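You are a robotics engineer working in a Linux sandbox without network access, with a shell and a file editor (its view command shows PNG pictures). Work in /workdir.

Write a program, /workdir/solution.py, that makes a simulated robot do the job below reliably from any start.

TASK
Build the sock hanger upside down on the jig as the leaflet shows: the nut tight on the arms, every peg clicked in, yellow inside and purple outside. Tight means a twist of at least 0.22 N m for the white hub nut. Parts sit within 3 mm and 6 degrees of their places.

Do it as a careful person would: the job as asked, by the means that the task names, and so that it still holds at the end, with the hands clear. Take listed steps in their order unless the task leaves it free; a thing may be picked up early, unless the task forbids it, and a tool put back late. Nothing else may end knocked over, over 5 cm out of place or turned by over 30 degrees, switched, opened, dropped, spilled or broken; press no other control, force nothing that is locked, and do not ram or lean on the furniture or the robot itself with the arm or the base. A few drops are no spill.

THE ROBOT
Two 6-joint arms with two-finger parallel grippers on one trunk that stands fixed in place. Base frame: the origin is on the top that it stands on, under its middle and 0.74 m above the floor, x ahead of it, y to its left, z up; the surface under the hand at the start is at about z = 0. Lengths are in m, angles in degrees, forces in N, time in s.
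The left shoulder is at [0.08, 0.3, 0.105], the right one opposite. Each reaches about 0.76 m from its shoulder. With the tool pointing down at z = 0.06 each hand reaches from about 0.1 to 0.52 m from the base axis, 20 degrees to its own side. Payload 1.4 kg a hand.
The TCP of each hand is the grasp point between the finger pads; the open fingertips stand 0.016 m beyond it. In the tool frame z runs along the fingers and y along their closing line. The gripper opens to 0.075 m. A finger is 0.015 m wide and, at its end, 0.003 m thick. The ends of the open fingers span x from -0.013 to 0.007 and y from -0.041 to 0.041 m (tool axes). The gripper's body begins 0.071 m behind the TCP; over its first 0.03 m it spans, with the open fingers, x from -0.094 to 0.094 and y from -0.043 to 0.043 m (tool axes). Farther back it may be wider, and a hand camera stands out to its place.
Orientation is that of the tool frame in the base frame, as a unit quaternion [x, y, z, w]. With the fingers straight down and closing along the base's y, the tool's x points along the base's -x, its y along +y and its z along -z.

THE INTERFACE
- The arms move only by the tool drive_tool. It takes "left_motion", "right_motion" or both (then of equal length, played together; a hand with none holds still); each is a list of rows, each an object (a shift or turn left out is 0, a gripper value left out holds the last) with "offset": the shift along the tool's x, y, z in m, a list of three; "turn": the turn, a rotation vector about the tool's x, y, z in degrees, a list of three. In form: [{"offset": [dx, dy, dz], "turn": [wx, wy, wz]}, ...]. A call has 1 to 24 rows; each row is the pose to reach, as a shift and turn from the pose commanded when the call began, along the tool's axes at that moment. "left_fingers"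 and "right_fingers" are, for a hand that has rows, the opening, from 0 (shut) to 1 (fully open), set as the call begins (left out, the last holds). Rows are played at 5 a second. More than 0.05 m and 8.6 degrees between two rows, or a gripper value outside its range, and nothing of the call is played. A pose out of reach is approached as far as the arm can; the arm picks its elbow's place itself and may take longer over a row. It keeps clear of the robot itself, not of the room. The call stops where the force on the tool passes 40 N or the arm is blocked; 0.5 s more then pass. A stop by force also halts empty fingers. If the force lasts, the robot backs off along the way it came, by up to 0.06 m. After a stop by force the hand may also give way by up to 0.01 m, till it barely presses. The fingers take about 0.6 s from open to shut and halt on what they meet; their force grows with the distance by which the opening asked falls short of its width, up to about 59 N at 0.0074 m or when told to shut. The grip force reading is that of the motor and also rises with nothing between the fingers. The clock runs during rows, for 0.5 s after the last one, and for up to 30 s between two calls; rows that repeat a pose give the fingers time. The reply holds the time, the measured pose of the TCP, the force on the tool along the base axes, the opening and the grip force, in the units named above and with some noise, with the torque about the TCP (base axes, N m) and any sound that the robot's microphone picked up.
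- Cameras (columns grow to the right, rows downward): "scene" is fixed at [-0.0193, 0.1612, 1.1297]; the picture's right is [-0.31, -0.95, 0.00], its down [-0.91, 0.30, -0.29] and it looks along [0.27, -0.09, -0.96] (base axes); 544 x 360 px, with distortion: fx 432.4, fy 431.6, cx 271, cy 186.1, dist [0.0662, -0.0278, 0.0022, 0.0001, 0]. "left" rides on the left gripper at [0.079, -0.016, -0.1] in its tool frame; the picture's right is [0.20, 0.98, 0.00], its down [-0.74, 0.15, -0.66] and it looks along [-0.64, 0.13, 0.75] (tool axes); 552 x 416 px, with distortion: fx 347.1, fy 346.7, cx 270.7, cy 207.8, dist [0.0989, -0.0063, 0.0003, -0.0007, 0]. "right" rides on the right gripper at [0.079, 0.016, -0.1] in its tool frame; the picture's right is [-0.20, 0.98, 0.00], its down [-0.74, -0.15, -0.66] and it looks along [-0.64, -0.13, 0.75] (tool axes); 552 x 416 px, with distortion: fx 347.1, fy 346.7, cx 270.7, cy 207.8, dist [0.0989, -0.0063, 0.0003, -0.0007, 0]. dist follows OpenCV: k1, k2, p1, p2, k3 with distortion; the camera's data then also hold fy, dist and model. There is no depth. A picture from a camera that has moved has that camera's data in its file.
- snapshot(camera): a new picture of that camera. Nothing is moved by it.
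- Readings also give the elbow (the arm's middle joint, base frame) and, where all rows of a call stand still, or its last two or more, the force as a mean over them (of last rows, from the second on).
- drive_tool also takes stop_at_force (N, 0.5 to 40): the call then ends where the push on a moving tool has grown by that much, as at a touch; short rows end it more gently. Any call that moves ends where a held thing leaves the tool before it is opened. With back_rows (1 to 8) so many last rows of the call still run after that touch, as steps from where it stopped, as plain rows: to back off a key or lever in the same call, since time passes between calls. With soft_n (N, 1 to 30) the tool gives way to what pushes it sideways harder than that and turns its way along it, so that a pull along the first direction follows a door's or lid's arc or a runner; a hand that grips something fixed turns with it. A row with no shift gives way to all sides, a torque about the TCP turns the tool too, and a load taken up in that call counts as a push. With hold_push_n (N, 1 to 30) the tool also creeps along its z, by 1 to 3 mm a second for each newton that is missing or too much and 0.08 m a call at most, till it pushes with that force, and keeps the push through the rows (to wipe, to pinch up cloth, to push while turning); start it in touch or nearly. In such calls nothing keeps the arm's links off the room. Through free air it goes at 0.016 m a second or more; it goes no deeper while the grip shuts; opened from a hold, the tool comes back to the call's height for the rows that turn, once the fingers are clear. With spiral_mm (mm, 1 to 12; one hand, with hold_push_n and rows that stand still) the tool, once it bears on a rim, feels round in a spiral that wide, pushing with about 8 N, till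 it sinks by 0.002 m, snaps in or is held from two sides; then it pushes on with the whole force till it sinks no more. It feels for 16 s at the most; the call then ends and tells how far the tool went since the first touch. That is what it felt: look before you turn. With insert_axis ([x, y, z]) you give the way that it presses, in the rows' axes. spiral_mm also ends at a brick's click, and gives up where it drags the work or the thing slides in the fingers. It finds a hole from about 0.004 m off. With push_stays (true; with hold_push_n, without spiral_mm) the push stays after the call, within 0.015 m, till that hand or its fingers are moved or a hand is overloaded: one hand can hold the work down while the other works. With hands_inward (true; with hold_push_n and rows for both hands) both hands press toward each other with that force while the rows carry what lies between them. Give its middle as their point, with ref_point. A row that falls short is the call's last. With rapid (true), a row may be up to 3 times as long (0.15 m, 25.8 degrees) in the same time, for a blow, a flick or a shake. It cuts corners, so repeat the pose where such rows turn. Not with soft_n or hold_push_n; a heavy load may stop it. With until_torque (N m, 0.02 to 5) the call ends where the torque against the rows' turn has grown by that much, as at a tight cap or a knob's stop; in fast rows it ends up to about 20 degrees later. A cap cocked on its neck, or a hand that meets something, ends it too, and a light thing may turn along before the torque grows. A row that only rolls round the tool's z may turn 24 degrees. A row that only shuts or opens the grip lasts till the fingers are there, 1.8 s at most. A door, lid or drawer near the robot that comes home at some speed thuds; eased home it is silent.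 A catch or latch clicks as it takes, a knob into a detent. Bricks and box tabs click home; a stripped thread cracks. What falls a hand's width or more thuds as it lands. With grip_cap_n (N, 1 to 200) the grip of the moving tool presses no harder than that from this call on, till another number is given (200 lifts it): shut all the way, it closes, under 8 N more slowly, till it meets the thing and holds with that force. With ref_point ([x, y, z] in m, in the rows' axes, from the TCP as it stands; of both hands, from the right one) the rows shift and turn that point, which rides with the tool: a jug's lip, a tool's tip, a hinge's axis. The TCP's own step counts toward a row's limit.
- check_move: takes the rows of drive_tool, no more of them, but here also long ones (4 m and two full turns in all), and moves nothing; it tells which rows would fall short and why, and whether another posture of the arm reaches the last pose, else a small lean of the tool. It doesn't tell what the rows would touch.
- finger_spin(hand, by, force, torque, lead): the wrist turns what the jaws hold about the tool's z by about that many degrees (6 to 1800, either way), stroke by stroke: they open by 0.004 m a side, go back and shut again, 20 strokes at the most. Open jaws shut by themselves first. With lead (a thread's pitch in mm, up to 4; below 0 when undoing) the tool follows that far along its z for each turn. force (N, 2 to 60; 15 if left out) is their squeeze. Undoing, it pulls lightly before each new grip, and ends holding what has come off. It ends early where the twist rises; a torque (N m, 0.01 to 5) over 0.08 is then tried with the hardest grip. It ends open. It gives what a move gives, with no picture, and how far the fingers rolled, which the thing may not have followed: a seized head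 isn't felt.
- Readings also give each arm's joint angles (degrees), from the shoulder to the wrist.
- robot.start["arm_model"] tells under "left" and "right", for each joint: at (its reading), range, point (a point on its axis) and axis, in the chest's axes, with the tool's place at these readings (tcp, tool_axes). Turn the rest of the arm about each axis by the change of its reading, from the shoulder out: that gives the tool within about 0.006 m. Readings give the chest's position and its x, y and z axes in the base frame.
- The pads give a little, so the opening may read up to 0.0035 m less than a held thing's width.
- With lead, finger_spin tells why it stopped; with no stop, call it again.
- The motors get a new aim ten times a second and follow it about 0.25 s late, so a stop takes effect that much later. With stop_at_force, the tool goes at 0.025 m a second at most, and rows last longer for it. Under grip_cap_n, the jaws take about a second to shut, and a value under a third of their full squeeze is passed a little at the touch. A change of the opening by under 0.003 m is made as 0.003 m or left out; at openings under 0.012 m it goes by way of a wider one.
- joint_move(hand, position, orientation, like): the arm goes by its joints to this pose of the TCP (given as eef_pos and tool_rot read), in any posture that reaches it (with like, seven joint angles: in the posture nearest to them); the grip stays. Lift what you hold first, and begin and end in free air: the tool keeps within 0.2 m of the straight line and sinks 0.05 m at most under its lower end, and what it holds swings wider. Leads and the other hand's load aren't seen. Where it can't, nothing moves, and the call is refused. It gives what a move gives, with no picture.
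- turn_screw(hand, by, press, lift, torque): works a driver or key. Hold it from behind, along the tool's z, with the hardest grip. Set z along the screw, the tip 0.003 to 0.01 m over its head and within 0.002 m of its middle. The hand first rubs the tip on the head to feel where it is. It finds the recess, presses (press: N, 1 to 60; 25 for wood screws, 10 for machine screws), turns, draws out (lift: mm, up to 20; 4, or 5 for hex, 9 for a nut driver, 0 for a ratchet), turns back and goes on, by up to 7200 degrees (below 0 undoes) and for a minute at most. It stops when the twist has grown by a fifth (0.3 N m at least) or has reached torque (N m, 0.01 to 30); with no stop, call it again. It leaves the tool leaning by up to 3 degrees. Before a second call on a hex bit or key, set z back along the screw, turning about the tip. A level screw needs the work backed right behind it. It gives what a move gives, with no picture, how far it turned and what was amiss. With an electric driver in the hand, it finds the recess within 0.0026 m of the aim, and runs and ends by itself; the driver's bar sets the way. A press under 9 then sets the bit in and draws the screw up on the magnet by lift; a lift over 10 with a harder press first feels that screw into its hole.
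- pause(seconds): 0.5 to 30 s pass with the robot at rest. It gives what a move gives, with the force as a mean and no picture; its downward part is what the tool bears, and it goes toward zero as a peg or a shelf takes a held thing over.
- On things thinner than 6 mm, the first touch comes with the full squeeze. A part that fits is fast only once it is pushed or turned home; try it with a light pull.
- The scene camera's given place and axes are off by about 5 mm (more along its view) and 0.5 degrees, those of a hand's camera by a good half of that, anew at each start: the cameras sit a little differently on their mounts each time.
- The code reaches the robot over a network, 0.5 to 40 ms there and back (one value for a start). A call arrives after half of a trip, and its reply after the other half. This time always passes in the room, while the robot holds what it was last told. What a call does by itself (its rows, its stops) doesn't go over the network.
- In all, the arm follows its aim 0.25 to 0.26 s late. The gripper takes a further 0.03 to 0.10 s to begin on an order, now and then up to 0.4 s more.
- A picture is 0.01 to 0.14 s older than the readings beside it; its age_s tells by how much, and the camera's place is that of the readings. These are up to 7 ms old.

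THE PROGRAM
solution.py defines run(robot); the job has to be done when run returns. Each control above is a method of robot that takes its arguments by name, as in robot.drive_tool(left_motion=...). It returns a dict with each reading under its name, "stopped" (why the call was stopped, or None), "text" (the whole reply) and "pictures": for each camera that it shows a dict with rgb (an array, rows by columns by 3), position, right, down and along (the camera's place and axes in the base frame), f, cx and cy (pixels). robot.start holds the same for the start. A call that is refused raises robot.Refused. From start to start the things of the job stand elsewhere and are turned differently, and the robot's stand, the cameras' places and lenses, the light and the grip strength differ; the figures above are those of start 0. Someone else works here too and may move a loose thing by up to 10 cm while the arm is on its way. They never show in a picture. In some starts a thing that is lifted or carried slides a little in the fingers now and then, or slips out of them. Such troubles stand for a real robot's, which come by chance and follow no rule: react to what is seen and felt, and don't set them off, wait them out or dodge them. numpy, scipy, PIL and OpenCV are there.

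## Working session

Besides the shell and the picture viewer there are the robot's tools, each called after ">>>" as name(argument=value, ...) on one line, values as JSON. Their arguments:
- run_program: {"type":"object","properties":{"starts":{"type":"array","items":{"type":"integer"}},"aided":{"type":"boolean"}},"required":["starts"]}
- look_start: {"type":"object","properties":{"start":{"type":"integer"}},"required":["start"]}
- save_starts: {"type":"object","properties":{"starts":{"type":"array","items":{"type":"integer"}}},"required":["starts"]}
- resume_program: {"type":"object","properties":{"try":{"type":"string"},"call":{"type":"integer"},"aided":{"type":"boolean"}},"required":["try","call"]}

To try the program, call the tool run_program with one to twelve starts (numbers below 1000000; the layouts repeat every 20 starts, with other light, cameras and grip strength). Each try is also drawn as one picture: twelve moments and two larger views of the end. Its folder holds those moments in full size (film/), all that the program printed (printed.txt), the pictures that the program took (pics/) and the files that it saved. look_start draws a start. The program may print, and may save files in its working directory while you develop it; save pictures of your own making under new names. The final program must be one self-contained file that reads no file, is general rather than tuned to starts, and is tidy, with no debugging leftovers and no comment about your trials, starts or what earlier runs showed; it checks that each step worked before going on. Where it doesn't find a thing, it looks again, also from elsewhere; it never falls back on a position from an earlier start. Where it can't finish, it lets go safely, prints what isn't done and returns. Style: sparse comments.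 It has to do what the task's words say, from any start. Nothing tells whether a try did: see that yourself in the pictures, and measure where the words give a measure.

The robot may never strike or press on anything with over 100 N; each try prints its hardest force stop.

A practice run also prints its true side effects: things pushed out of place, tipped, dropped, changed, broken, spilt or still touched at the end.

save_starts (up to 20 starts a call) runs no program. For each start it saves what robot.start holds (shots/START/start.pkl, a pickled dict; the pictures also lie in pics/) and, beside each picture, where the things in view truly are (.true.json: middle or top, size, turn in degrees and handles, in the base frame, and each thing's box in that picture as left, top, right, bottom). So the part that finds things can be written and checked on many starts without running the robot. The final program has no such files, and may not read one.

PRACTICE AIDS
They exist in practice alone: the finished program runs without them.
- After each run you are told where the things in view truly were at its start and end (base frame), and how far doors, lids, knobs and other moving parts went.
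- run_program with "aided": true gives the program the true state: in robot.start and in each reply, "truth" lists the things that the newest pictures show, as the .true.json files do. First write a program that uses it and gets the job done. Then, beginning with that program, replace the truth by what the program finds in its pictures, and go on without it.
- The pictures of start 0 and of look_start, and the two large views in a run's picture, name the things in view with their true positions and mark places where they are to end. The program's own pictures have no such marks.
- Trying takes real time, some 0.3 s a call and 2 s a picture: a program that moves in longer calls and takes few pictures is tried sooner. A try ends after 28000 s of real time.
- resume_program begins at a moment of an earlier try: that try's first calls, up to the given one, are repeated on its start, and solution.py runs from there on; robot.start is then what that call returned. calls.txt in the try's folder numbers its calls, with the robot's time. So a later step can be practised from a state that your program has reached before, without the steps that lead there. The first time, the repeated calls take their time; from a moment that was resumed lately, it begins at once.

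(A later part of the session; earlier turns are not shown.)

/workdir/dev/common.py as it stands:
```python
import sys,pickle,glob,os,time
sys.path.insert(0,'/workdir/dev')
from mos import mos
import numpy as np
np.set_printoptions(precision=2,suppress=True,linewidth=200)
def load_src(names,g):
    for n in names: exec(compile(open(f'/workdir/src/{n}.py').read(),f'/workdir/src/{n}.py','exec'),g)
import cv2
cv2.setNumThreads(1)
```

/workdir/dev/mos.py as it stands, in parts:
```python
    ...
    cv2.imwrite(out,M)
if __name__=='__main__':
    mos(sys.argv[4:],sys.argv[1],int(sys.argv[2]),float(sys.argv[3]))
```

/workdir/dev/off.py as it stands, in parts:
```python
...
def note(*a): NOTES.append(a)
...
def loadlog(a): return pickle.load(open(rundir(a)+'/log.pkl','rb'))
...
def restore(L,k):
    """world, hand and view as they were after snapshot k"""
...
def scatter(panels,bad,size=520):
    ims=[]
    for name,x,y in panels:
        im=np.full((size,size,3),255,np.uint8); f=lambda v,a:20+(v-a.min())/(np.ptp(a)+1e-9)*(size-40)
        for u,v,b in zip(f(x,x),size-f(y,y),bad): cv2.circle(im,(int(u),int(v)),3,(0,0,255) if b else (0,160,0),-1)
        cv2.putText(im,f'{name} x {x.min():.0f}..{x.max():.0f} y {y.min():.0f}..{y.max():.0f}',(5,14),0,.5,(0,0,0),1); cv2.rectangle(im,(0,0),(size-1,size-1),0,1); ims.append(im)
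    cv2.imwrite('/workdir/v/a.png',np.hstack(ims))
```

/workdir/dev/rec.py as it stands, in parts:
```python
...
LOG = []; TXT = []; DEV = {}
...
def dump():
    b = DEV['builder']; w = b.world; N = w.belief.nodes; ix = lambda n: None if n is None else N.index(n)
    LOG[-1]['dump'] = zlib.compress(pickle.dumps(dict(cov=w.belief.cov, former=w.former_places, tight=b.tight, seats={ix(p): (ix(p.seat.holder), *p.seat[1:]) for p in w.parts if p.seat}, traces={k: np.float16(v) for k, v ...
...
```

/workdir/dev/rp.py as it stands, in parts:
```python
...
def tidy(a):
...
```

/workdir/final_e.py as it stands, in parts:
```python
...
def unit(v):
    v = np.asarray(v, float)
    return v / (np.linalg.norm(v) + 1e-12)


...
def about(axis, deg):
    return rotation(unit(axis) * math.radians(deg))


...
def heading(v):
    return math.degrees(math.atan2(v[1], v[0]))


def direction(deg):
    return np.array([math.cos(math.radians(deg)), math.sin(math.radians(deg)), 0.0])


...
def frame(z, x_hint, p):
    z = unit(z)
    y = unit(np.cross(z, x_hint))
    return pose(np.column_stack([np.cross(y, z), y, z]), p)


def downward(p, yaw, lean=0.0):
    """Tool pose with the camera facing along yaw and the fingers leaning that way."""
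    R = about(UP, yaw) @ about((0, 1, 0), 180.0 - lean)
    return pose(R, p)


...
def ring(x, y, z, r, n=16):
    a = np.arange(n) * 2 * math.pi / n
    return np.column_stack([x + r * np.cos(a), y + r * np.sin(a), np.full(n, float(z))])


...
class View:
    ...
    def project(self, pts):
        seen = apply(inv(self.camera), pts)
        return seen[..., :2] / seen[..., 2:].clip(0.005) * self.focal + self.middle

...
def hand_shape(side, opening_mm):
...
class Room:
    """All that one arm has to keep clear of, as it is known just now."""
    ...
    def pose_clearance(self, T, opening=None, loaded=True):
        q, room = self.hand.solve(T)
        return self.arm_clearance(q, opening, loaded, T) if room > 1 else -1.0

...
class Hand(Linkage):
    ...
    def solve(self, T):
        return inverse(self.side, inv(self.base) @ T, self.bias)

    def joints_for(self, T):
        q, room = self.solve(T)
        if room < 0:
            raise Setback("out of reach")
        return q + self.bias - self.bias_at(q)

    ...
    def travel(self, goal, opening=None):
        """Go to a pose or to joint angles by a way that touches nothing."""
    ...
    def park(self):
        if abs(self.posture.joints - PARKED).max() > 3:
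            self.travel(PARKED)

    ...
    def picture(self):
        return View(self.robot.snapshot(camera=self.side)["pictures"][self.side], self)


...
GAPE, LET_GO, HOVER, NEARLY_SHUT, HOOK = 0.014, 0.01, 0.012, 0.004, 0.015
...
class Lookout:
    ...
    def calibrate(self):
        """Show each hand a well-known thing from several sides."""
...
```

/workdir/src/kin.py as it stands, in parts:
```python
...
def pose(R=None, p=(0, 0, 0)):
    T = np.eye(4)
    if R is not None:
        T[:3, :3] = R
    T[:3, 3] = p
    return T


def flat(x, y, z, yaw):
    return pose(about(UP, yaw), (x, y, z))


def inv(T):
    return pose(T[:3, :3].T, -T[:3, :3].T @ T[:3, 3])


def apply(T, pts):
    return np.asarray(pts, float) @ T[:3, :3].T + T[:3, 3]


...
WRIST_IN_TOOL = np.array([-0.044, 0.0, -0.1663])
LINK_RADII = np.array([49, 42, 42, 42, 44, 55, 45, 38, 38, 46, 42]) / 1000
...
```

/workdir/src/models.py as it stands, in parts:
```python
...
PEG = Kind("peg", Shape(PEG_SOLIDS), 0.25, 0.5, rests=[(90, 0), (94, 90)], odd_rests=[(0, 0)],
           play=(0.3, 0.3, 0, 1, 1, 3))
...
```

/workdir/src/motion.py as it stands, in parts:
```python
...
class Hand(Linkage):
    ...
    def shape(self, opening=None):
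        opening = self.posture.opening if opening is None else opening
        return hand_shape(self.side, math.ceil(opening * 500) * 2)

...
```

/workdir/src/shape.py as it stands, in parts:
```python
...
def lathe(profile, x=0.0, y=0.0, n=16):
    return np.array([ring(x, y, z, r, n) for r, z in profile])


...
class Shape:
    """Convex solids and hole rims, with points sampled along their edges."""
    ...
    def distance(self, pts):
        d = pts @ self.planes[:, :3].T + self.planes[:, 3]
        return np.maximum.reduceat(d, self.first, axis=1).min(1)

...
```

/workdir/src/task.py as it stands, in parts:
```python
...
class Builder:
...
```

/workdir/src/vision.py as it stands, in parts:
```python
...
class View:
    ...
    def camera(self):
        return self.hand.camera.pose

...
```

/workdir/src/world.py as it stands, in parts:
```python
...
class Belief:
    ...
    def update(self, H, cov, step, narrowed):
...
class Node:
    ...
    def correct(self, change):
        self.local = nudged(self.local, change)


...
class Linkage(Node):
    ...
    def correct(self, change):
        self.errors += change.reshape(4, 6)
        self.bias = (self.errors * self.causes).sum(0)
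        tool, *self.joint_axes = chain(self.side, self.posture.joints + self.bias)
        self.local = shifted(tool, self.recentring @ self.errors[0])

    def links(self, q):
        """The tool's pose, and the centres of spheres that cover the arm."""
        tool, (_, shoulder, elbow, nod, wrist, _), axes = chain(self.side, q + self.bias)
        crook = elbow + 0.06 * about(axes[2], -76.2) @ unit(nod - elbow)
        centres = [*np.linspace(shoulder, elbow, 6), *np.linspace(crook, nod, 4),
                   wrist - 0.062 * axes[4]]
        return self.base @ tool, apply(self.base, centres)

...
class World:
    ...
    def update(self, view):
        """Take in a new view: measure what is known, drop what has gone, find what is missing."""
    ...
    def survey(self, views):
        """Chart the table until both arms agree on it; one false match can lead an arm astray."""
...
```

```bash
cd /workdir/dev; cat > r30.py <<'E'
from rp import *
w,H,PIC,view=tidy('055:313'); ns=sorted(PIC)
views=[view(n,.075 if n<=0 else .004) for n in ns[:24]]
print(w.survey(views)); print([str(t) for t in w.things if not t.known])
for n in ns[24:]:
    if n>105: break
    w.update(view(n,.004))
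print(w.jig.pose[:3,3])
pickle.dump([(h.errors,h.parent.local,h.camera.local) for h in H],open('/tmp/cal313.pkl','wb'))
h=H[0]
peg=flat(.39,.1,.074,0)@flat(0,0,0,210)@flat(.126,0,.015,0)
print(peg[:3,3])
pts=apply(peg,PEG.shape.probes)
for n in (955,959,964,973):
    view(n,.03); q=h.posture.joints; T,links=h.links(q)
    print(n,'q',q,'tcp',T[:3,3],'z',T[:3,2],'x',T[:3,0])
    d=np.linalg.norm(links[:,None]-pts,axis=2).min(1)-LINK_RADII
    print(' links',d*1000); print(' hand',1000*h.shape(.03).distance(apply(inv(T),pts)).min())
    loc=apply(inv(T),pts); k=h.shape(.03).distance(loc).argmin(); print(' in tool',loc[k]*1000,'top',apply(inv(T)@peg,(0,0,.052))*1000)
    print(links[-3:])
E
time python r30.py
```

```text
True
['nut']
[0.398 0.095 0.   ]
[0.281 0.037 0.089]
955 q [ 48.475 -19.913 123.749  68.957  64.373  57.707] tcp [0.121 0.109 0.138] z [-0.314 -0.276 -0.908] x [-0.908 -0.191  0.372]
 links [249.07  274.248 297.032 326.033 357.908 384.53  412.716 345.105 274.041 201.468 195.986]
 hand 52.36895555363863
 in tool [-146.724  -99.369   -8.413] top [-130.21  -112.636  -32.587]
[[0.161 0.223 0.367]
 [0.213 0.163 0.347]
 [0.173 0.21  0.273]]
959 q [ 53.202  10.208 118.697  56.095  60.361  42.625] tcp [0.139 0.056 0.058] z [-0.493 -0.141 -0.858] x [-0.87   0.081  0.487]
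 links [248.919 246.915 244.241 251.21  265.17  277.829 295.056 222.784 145.611  66.768  69.116]
 hand -3.8879871406384963
 in tool [-94.797 -25.036 -99.112] top [ -84.171  -32.471 -138.525]
[[0.231 0.114 0.303]
 [0.268 0.064 0.252]
 [0.224 0.125 0.192]]
964 q [ 55.314  10.691 120.315  49.593  59.503  43.957] tcp [0.136 0.043 0.046] z [-0.473 -0.183 -0.862] x [-0.881  0.121  0.458]
 links [248.898 246.462 243.336 249.887 263.498 275.89  291.066 218.085 139.633  58.219  60.801]
 hand 2.6678736612937293
 in tool [-101.555  -11.687 -105.668] top [ -85.038  -23.211 -149.668]
[[0.224 0.11  0.297]
 [0.258 0.059 0.242]
 [0.219 0.118 0.177]]
973 q [ 86.556  -1.902 122.144  49.294  91.182  20.12 ] tcp [0.091 0.074 0.048] z [ 0.032 -0.055 -0.998] x [-0.477  0.876 -0.064]
 links [251.889 260.982 268.957 285.363 307.019 325.576 349.434 289.527 230.893 179.094 154.943]
 hand 84.23394781960518
 in tool [-123.278  145.064  -85.465] top [-129.056  148.809  -84.787]
[[0.103 0.119 0.332]
 [0.106 0.049 0.29 ]
 [0.104 0.107 0.213]]
real	0m36.376s
user	0m39.013s
sys	0m0.347s
```

```bash
cd /workdir; cat dev/mk.sh; cat dev/x_nut.py; cat dev/rec.py; cat dev/final.sh; cat dev/ed.py; ls dev | tr '\n' ' '; ls runs/00*/pics 2>/dev/null | head
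```

```text
#!/bin/bash
# mk.sh [extra files]: dev build
cd /workdir; cat src/{kin,shape,models,vision,world,motion,plan,look}.py "$@" dev/rec.py > solution.py; python3 -B -c "import solution"


def _truth(name, at):
    for e in LOG[::-1]:
        ts = [t for t in (e.get('r') or {}).get('truth') or [] if name in t['name'] and np.linalg.norm(t['centre'] - at) < .025]
        if ts: return min(ts, key=lambda t: np.linalg.norm(t['centre'] - at))
    return dict(tilt=-1, yaw=999)


def _drill(self):
    world, out = self.world, []
    nut = world.nut
    self.lookout.survey(); self.lookout.calibrate()
    self.fill([world.hub], [[Seat(world.jig, flat(0, 0, JIG_TOP / 1000, yaw - 0.7), 0.058, True) for yaw in (0, 180)]])
    far = max(range(0, 360, 60), key=lambda yaw: (world.hub.pose[:3, :3] @ direction(yaw))[0])
    arm = min((a for a in world.arms if a.known), key=lambda a: min(abs(np.linalg.norm(a.centre - h.foot) - .33) for h in self.hands))
    self.fill([arm], [[Seat(world.hub, flat(*direction(far) * PIN_RADIUS / 1000, far), 0.009, True)]])
    for n in range(4):
        try:
            self.lookout.search([nut], 8); self.sight(nut)
            t0 = angle(nut.pose[:3, 2], UP)
            out.append(f"{t0:.0f}({_truth('nut', nut.centre)['tilt']})")
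            if t0 > 160: break
            for _ in range(2):
                pl = Planner(self.hands, nut)
                move = pl.rest_at(pl.rests([shifted(NUT.resting(83 if t0 < 20 else 165, r), 0.006 * UP) for r in range(0, 360, 15)]))
                move = move and move._replace(seat=move.seat._replace(local=shifted(move.seat.local, -0.006 * UP)))
                if not move: raise Setback('no move')
                note('move', nut, move)
                if pl.held:
                    self.set_down(nut, move.hand, move.seat); break
                self.pick(nut, move.hand, move.grasp)
        except Setback as s:
            note('setback', s); out.append('x')
    print(*out, len(LOG))
    self.fill([nut], [[Seat(world.hub, flat(0, 0, NUT_START, yaw), 0.014, True) for yaw in range(0, 360, 15)]])
    print('nut on', len(LOG))
    peg = next(p for p in world.pegs[6:] if p.known and p.seen_in)
    self.fill([peg], [[Seat(arm, flat(.102, 0, ARM_HEIGHT / 1000, yaw + 8), STEM / 1000, True) for yaw in (0, 180)]])
    tw = lambda: wrap(_truth('peg', peg.centre)['yaw'] - _truth('arm', arm.centre)['yaw'], 180)
    a = tw(), self.skew(peg)
    peg.seat = peg.seat._replace(local=peg.seat.local @ flat(0, 0, 0, -8)); self.seat(peg, peg.seat)
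    self.untwist(peg); self.sight(peg)
    print('twist %.0f est %.1f' % a, '> %.0f est %.1f' % (tw(), self.skew(peg)))
Builder.build = _drill
Builder.undone = lambda s: ['drill']


# ---- DEV recorder
import pickle, time, sys, traceback, zlib
np.set_printoptions(precision=2, suppress=True, linewidth=200)
LOG = []; TXT = []; DEV = {}
def say(*a):
    TXT.append(f"[{len(LOG)-1}] " + ' '.join(str(x) if not isinstance(x, float) else f'{x:.4g}' for x in a))
def note(kind, *a):
    if kind == 'fit':
        v, t, fit, share, doubt, x = a
        DEV.setdefault('fits', []).append(f"{str(t)[:3]}{'*' if t is getattr(v.hand,'load',0) else ''} {fit.score*100:.0f} s{share*100:.0f} r{doubt:.0f} x{x:.0f}")
    elif kind == 'play':
        h, trouble = a; r = h.reply; s = h.side
        LOG[-1]['cmd'] = h.command; LOG[-1]['q'] = h.posture.joints
        extra = {k: v for k, v in r.items() if not k.startswith(('left_', 'right_', 'chest')) and 'joints allow' not in k and k not in ('clock', 'text', 'pictures', 'stopped', 'truth')}
        say('  ', s[0], r['clock'], 'tcp', h.pose[:3, 3] * 1e3, 'lag', (forward(s, h.command)[:3, 3] - r[s + '_eef_pos']) * 1e3, 'F', r.get(s + '_mean force', r[s + '_ft_force']), 'M', r[s + '_moment'], 'w', r[s + '_gripper_width'], r[s + '_grip_force'], trouble or '', extra or '')
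    elif kind == 'look':
        v = a[0]; w = v.hand.world; b = inv(v.camera)
        LOG[-1]['state'] = dict(cam=v.camera, tool=v.hand.pose, opening=v.posture.opening, things={k: t.pose for k, t in enumerate(w.things) if t.known}, hands=[(h.errors.copy(), h.parent.local, h.camera.local) for h in sorted((v.hand, v.hand.other), key=lambda h: h.side)])
        f = DEV.pop('fits', []); pg = [x for x in f if x[:4] in ('yel ', 'pur ')]; ok = [x for x in pg if int(x.split()[1]) > 60 and int(x.split('x')[-1]) < 20]
        say('  look', '|'.join(x for x in f if x not in ok)[-420:], f'+{len(ok)}pegs')
    elif kind == 'move':
        dump(); p, m = a
        if DROPS and m.hand.load and DEV.setdefault('drops', 0) < 4 and DEV['rng'].random() < DROPS[p.kind.name]: DEV['drops'] += 1; DEV['drop'] = m.hand.side
        say('PUT ' if m.hand.load else 'PICK', p, p.centre, m.hand.side, 'cost', float(m.cost), 'w', m.grasp.width, 'at', apply(m.grasp.tool, PAD) * 1e3, 'lean', round(angle((p.pose @ m.grasp.tool)[:3, 2], -UP)), round(angle((m.seat.pose @ m.grasp.tool)[:3, 2], -UP)), 'to', m.seat.pose[:3, 3], 'tilt', round(angle(p.pose[:3, 2], UP)), round(angle(m.seat.pose[:3, 2], UP)), m.seat.final, 'cpu', round(time.process_time()))
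    elif kind == 'drag':
        dump(); say('DRAG', *a)
    elif kind == 'mark':
        dump(); say('MARK')
    elif kind == 'settle':
        TXT[-1] += f' settle {a[0]}'
    elif kind == 'setback':
        dump(); say('SETBACK', a[0], [f.name for f in traceback.extract_tb(a[0].__traceback__)][1:])
    elif kind == 'found':
        say('  found', a[1], a[1].centre)
    else:
        say(kind, *a)
ATTRS = 'local errors posture command exact clearest share last_place'.split()
def dump():
    b = DEV['builder']; w = b.world; N = w.belief.nodes; ix = lambda n: None if n is None else N.index(n)
    LOG[-1]['dump'] = zlib.compress(pickle.dumps(dict(cov=w.belief.cov, former=w.former_places, tight=b.tight, seats={ix(p): (ix(p.seat.holder), *p.seat[1:]) for p in w.parts if p.seat}, traces={k: np.float16(v) for k, v in w.traces.items()}, nodes=[({a: tuple(getattr(n, a)) if a == 'posture' else getattr(n, a) for a in ATTRS if hasattr(n, a)}, ix(n.parent), ix(getattr(n, 'load', None))) for n in N])))
def undump(b, blob):
    D = pickle.loads(zlib.decompress(blob)); w = b.world; N = w.belief.nodes; w.former_places = D['former']; w.traces = {k: np.float64(v) for k, v in D['traces'].items()}
    for n, (A, p, l) in zip(N, D['nodes']):
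        for a, v in A.items(): setattr(n, a, Posture(*v) if a == 'posture' else v)
        n.parent = None if p is None else N[p]
        if l is not None: n.load = N[l]
    for h in b.hands: h.take(h.posture)
    b.tight = D.get('tight')
    for k, s in D.get('seats', {}).items(): N[k].seat = Seat(N[s[0]], *s[1:])
    w.belief.cov = D['cov']
RESUME = None
CAP = 4000
DROPS = None
if RESUME:
    Lookout.survey = lambda s: undump(DEV['builder'], __import__('base64').b64decode(RESUME[min(RESUME, key=lambda c: abs(c - LOG[0]['r']['clock']))])); Lookout.calibrate = lambda s: None
class Rec:
    def __init__(s, robot):
        s.robot = robot; s.start = robot.pause(seconds=.5) if RESUME else robot.start; s.Refused = robot.Refused
        DEV['rng'] = np.random.default_rng(int(abs(sum(s.start['left_eef_pos']) * 1e4)))
        LOG.append(dict(call='start', r=s.pack(s.start)))
    def pack(s, r):
        r = dict(r); r['pictures'] = {k: dict(p, rgb=cv2.imencode('.png', p['rgb'])[1]) for k, p in (r.get('pictures') or {}).items()}
        return r
    def __getattr__(s, name):
        def f(**kw):
            side = DEV.get('drop')
            if side and side + '_motion' in kw:
                del DEV['drop']; rows = kw[side + '_motion']; n = DEV['rng'].integers(1, len(rows) + 1); still = [{}] * 2
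                s.robot.drive_tool(**{side + '_motion': rows[:n]}); w = DEV['builder'].hands[side == 'right'].posture.opening
                s.robot.drive_tool(**{side + '_motion': still, side + '_fingers': min(1, (w + .012) / .075)})
                r = s.robot.drive_tool(**{side + '_motion': still * 2, side + '_fingers': 0.}); r['stopped'] = 'DROP'; LOG.append(dict(call=name, kw=kw, r=s.pack(r))); say('DROPPED', n, len(rows), r[side + '_eef_pos'], r[side + '_gripper_width']); return r
            try: r = getattr(s.robot, name)(**kw)
            except s.Refused as e:
                LOG.append(dict(call=name, kw=kw, refused=str(e))); say('REFUSED', e); raise
            LOG.append(dict(call=name, kw=kw, r=s.pack(r)))
            if r.get('clock', 0) > LOG[0]['r']['clock'] + CAP or time.process_time() > 900: raise KeyboardInterrupt('dev cap')
            if len(LOG) % 20 == 0: open('trace.txt', 'w').write('\n'.join(TXT) + '\n')
            return r
        return f
_run = run
def run(robot):
    t0 = time.process_time()
    try: _run(Rec(robot))
    except BaseException as e: say(traceback.format_exc()); print('EXC', repr(e), [f.name for f in traceback.extract_tb(e.__traceback__)][-3:])
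    print('cpu', round(time.process_time() - t0))
    pickle.dump(LOG, open('log.pkl', 'wb')); open('trace.txt', 'w').write('\n'.join(TXT) + '\n')
#!/bin/bash
cd /workdir; cat src/{kin,shape,models,vision,world,motion,plan,look,task}.py | grep -v '# DEV$' > solution.py; python3 -B -c "import solution"; python3 -B dev/lint.py; md5sum solution.py
def ed(path,*pairs):
    path='/workdir/src/'+path+'.py' if '/' not in path else path
    s=open(path).read()
    for a,b in zip(pairs[::2],pairs[1::2]):
        if isinstance(a,tuple):
            assert s.count(a[0])==1,(s.count(a[0]),a[0]); i=s.index(a[0]); j=s.index(a[1],i+1) if a[1] else len(s); s=s[:i]+b+s[j:]
        else:
            assert s.count(a)==1,(s.count(a),a); s=s.replace(a,b)
    open(path,'w').write(s)
c1.py c10.py c11.py c12.py c13.py c2.py c3.py c4.py c5.py c6.py c7.py c8.py c9.py c_.py cams.pkl common.py d1.py d2.py e1.py e10.py e11.py e20.py e21.py e22.py e23.py e24.py e25.py e26.py e27.py e28.py e9.py e_.py ed.py final.sh fingers.pkl fs.py g1.py g2.py g3.py g4.py g5.py g6.py g7.py geo.py h1.py h2.py h3.py hd.py hl.sh hubdrill.sh hubposes.pkl hv.py id1.py id2.py id3.py id4.py id5.py id6.py id7.py ih.py k1.py k2.py k3.py k4.py k5.py kin_old.py lint.py m0.py m1.py mem.py mk.sh mos.py n1.py off.py p1.py p2.py p3.py p4.py p5.py par.json par.sh pk.py plan_sidepush.py pv.py r1.py r10.py r11.py r12.py r13.py r14.py r15.py r16.py r17.py r18.py r19.py r2.py r20.py r21.py r22.py r23.py r24.py r25.py r26.py r27.py r3.py r30.py r4.py r5.py r6.py r7.py r8.py r9.py rec.py res.py rp.py s1.py s2.py s3.py s4.py s5.py shape_old.py sum.py sum.sh sv.py t1.py t2.py t3.py t4.py t5.py task_v1.py tl.py tq.py tr.sh two.sh u1.py u2.py w1.py x1.py x2.py x3.py x4.py x5.py x6.py x7.py x8.py x9.py x_arms.py x_guard.py x_hub.py x_nut.py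 x_relax.py x_roll.py xlib.py 
```

```bash
cd /workdir; cat > dev/x_hand.py <<'E'


def _drill(self):
    global PARKED
    world = self.world
    left, right = self.hands
    self.lookout.survey(); self.lookout.calibrate()
    home = PARKED
    for roll, sway in ((-100, 90), (-10, 90), (80, 90), (115, 70)):
        right.park()
        q = left.joints_for(downward((0.27, 0.12, 0.2), -40, 0)); q[5] = roll; q[4] = sway
        left.travel(q, 0.03 if roll != -10 else 0.075)
        PARKED = left.posture.joints.copy()
        spot = apply(left.pose, (-0.044, 0, -0.12))
        room = Room(right); eye, ray = right.camera.local[:3, 3], right.camera.local[:3, :3] @ unit((0, -0.25, 1))
        opts = []
        for lean, sw, rl, dist in itertools.product(range(0, 110, 10), range(-40, 41, 20), (-100, -50, 0, 50, 100), (.27, .32)):
            yaw = heading(spot - right.foot)
            R = about(direction(yaw + 90), -lean) @ about(direction(yaw), sw) @ downward(spot, yaw + rl)[:3, :3]
            T = pose(R, spot - R @ (eye + dist * ray))
            if right.solve(T)[1] > 5 and T[2, 3] > .12 and room.pose_clearance(T) > .015: opts.append((T, R @ ray, dist))
        out = []
        for want in ((0.3, 1, 0), (1, .7, 0), (-.3, 1, 0), (.5, 1, -.6), (.5, 1, .5)):
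            T, r, d = max(opts, key=lambda o: o[1] @ unit(want) - o[2])
            try:
                right.travel(T, NEARLY_SHUT); v = right.picture(); note('look', v)
                LOG[-1]['left'] = dict(tool=left.pose, links=left.links(left.posture.joints)[1], opening=left.posture.opening, q=left.posture.joints); out.append(len(LOG) - 1)
            except Setback as s: out.append('x')
        print(roll, *out)
        right.travel(home.copy()); PARKED = home
Builder.build = _drill
Builder.undone = lambda s: ['drill']
E
dev/mk.sh src/task.py dev/x_hand.py
```

```text
(no output)
```

>>> run_program(starts=[313], aided=true)

```text
start 313: the program ran to its end; ended at 422 s after 216 calls; force stops 0; side effects: none; picture: runs/056_start313/film.png
truly, at the start (base frame, m): hanger hub middle [0.454, -0.235, 0.029], turned -27.0 degrees; hanger arm middle [0.202, 0.29, 0.008], turned -133.0 degrees; hanger arm middle [0.288, 0.421, 0.008], turned -85.0 degrees; hanger arm middle [0.348, 0.449, 0.008], turned -86.0 degrees; hanger arm middle [0.43, 0.293, 0.008], turned 8.0 degrees; hanger arm middle [0.476, 0.516, 0.008], turned 101.0 degrees; hanger arm middle [0.556, 0.384, 0.008], turned 60.0 degrees; white hub nut middle [0.679, -0.189, 0.011], turned 166.0 degrees; yellow hanger peg middle [0.277, -0.14, 0.037], turned -90.0 degrees; yellow hanger peg middle [0.325, -0.19, 0.037], turned -90.0 degrees; yellow hanger peg middle [0.277, -0.24, 0.037], turned -90.0 degrees; yellow hanger peg middle [0.325, -0.29, 0.037], turned -90.0 degrees; yellow hanger peg middle [0.373, -0.19, 0.037], turned -90.0 degrees; yellow hanger peg middle [0.373, -0.24, 0.037], turned -90.0 degrees; purple hanger peg middle [0.277, -0.19, 0.037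], turned -90.0 degrees; purple hanger peg middle [0.277, -0.29, 0.037], turned -90.0 degrees
truly, at the end (base frame, m): hanger hub middle [0.454, -0.235, 0.029], turned -27.0 degrees; hanger arm middle [0.202, 0.29, 0.008], turned -133.0 degrees; hanger arm middle [0.288, 0.421, 0.008], turned -85.0 degrees; hanger arm middle [0.348, 0.449, 0.008], turned -86.0 degrees; hanger arm middle [0.43, 0.293, 0.008], turned 8.0 degrees; hanger arm middle [0.476, 0.516, 0.008], turned 101.0 degrees; hanger arm middle [0.556, 0.384, 0.008], turned 60.0 degrees; white hub nut middle [0.679, -0.189, 0.011], turned 166.0 degrees; yellow hanger peg middle [0.277, -0.14, 0.037], turned -90.0 degrees; yellow hanger peg middle [0.325, -0.19, 0.037], turned -90.0 degrees; yellow hanger peg middle [0.277, -0.24, 0.037], turned -90.0 degrees; yellow hanger peg middle [0.325, -0.29, 0.037], turned -90.0 degrees; yellow hanger peg middle [0.373, -0.19, 0.037], turned -90.0 degrees; yellow hanger peg middle [0.373, -0.24, 0.037], turned -90.0 degrees; purple hanger peg middle [0.277, -0.19, 0.037], turned -90.0 degrees; purple hanger peg middle [0.277, -0.29, 0.037], turned -90.0 degrees
-100 120 124 128 132 136
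-10 146 150 154 158 161
80 169 172 176 180 183
115 190 193 197 209 212
Not done: drill.
cpu 51
```

```bash
cd /workdir; cp final_e.py solution.py; cd dev; cat > hb.py <<'E'
from off import *
np.set_printoptions(precision=1,suppress=True,linewidth=200)
L=loadlog('056:313')
def panel(k,overlay=True,links=True,s=1.5):
    w,h,v=restore(L,k); e=L[k]['left']; T=e['tool']
    im=np.uint8(255*(v.image.clip(0,255)/255)**.6)[...,::-1]; im=cv2.resize(im,None,fx=s,fy=s,interpolation=cv2.INTER_CUBIC)
    px=lambda p:np.int32(((v.project(p)+.5)*s-.5)*16)
    if overlay:
        for so in hand_shape('left',math.ceil(e['opening']*500)*2).solids:
            cv2.polylines(im,[cv2.convexHull(px(apply(T,so.reshape(-1,3))))],True,(0,0,255),1,cv2.LINE_AA,4)
        if links:
            for c,r in zip(e['links'],LINK_RADII):
                d=unit(c-v.camera[:3,3]); F=frame(d,(1,0,0),c)
                if apply(inv(v.camera),c)[2]>.1: cv2.polylines(im,[px(apply(F,ring(0,0,0,r,24)))],True,(0,255,0),1,cv2.LINE_AA,4)
    cv2.putText(im,str(k),(5,25),0,.8,(0,0,255),2); print(k,apply(inv(T),v.camera[:3,3])*1000)
    return im
if __name__=='__main__':
    ims=[panel(int(k)) for k in sys.argv[1:]]
    cv2.imwrite('/workdir/v/a.png',np.vstack([np.hstack(ims[k:k+2]) for k in range(0,len(ims),2)]))
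E
python hb.py 120 124 146 150 169 172
```

```text
120 [-273.6  143.  -105.9]
124 [-310.3  -43.5 -128.9]
146 [-189.5 -228.1 -107.3]
150 [  -5.6 -266.3 -130.4]
169 [ 227.7 -168.   -98.7]
172 [ 227.5  -58.3 -278.7]
```

View /workdir/v/a.png

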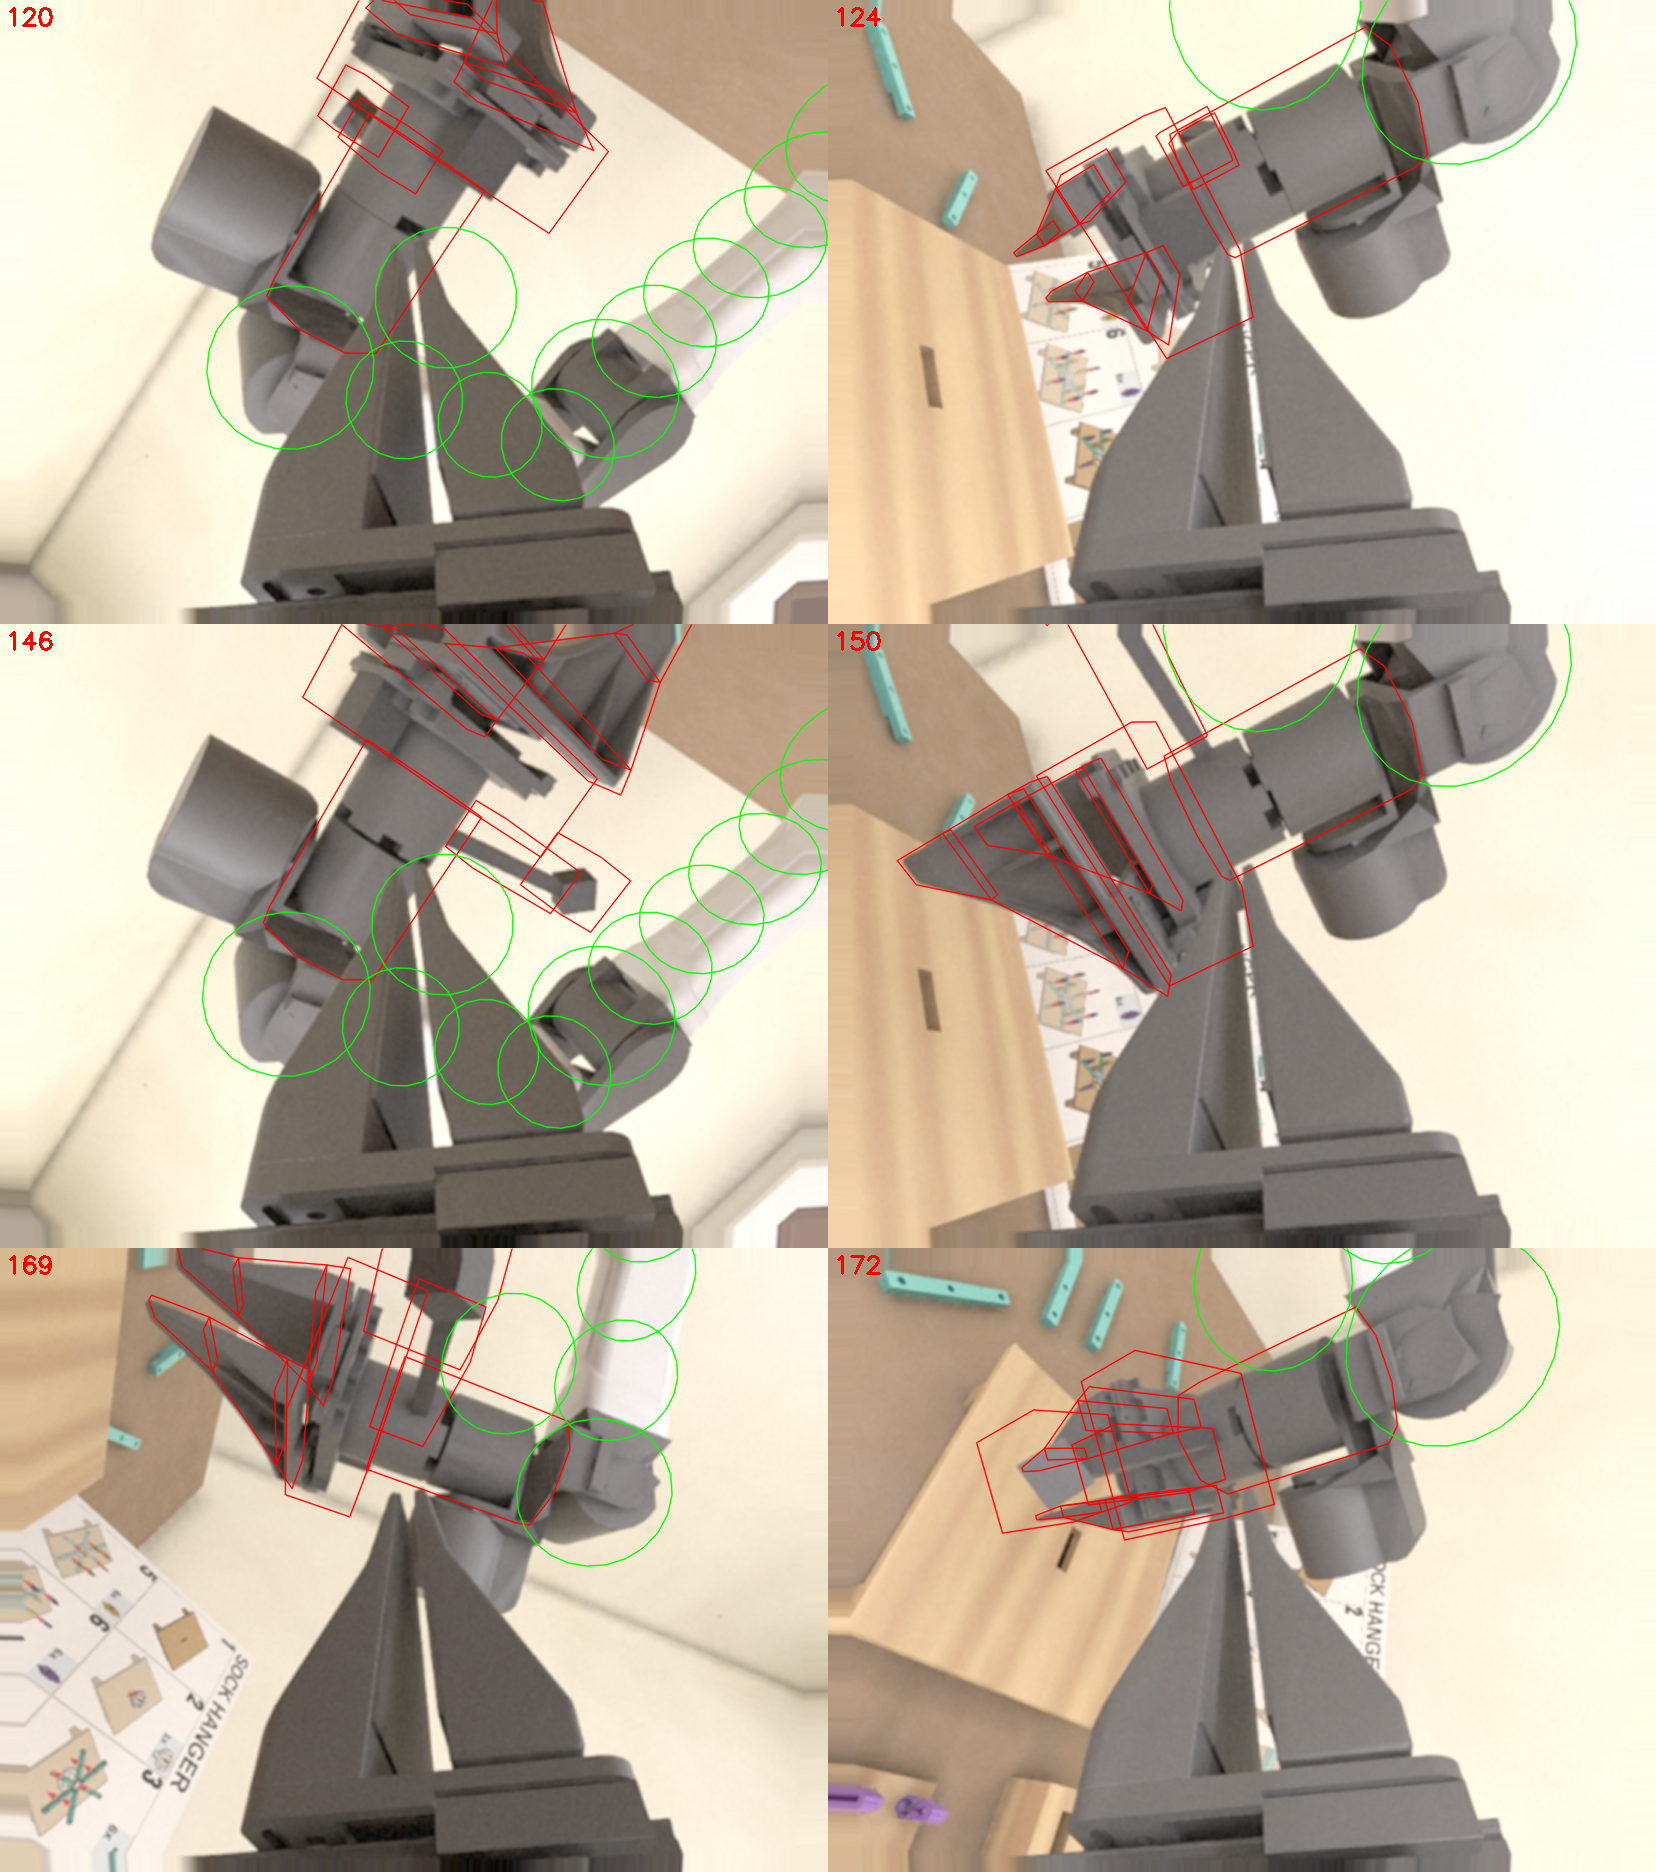

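```bash
cd /workdir; cd dev; cat > hb2.py <<'E'
from hb import *
def panel2(k,a=.035,b=.102,r=.031,s=1.5):
    w,h,v=restore(L,k); e=L[k]['left']; T=e['tool']; g=h.other
    im=np.uint8(255*(v.image.clip(0,255)/255)**.8)[...,::-1]; im=cv2.resize(im,None,fx=s,fy=s,interpolation=cv2.INTER_CUBIC)
    px=lambda p:np.int32(((v.project(p)+.5)*s-.5)*16)
    wrist=apply(T,WRIST_IN_TOOL); ax=unit(wrist-e['links'][-1])
    F=frame(ax,(0,0,1),wrist)
    for z in (a,b): cv2.polylines(im,[px(apply(F,ring(0,0,z,r,24)))],True,(0,0,255),1,cv2.LINE_AA,4)
    for c,rr in ((wrist+.068*ax,.048),(e['links'][-2],.046),((wrist+e['links'][-2])/2+.02*ax,.04)):
        F=frame(unit(c-v.camera[:3,3]),(1,0,0),c); cv2.polylines(im,[px(apply(F,ring(0,0,0,rr,24)))],True,(0,255,0),1,cv2.LINE_AA,4)
    cv2.putText(im,str(k),(5,25),0,.8,(0,0,255),2)
    return im
ims=[panel2(int(k)) for k in sys.argv[1:]]
cv2.imwrite('/workdir/v/a.png',np.vstack([np.hstack(ims[k:k+2]) for k in range(0,len(ims),2)]))
E
python hb2.py 120 124 128 132 136 197
cat > r31.py <<'E'
from rp import *
w,H,PIC,view=tidy('055:313')
for g,(er,pl,cl) in zip(H,pickle.load(open('/tmp/cal313.pkl','rb'))): g.errors=er.copy(); g.parent.local=pl; g.camera.local=cl; g.correct(np.zeros(24))
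h=H[0]; peg=flat(.398,.095,.074,0)@flat(0,0,0,210)@flat(.126,0,.015,0); pts=apply(peg,PEG.shape.probes)
for n in (955,959,964):
    view(n,.03); T,links=h.links(h.posture.joints); wrist=apply(T,WRIST_IN_TOOL); F=frame(unit(wrist-links[-1]),(0,0,1),wrist)
    motor=Shape([lathe([(31,35),(31,102)],n=16)])
    print(n,'hand %.0f'%(1000*h.shape(.03).distance(apply(inv(T),pts)).min()),'motor %.0f'%(1000*motor.distance(apply(inv(F),pts)).min()))
E
python r31.py
```

```text
955 hand 57 motor 104
959 hand 3 motor -6
964 hand 7 motor -9
```

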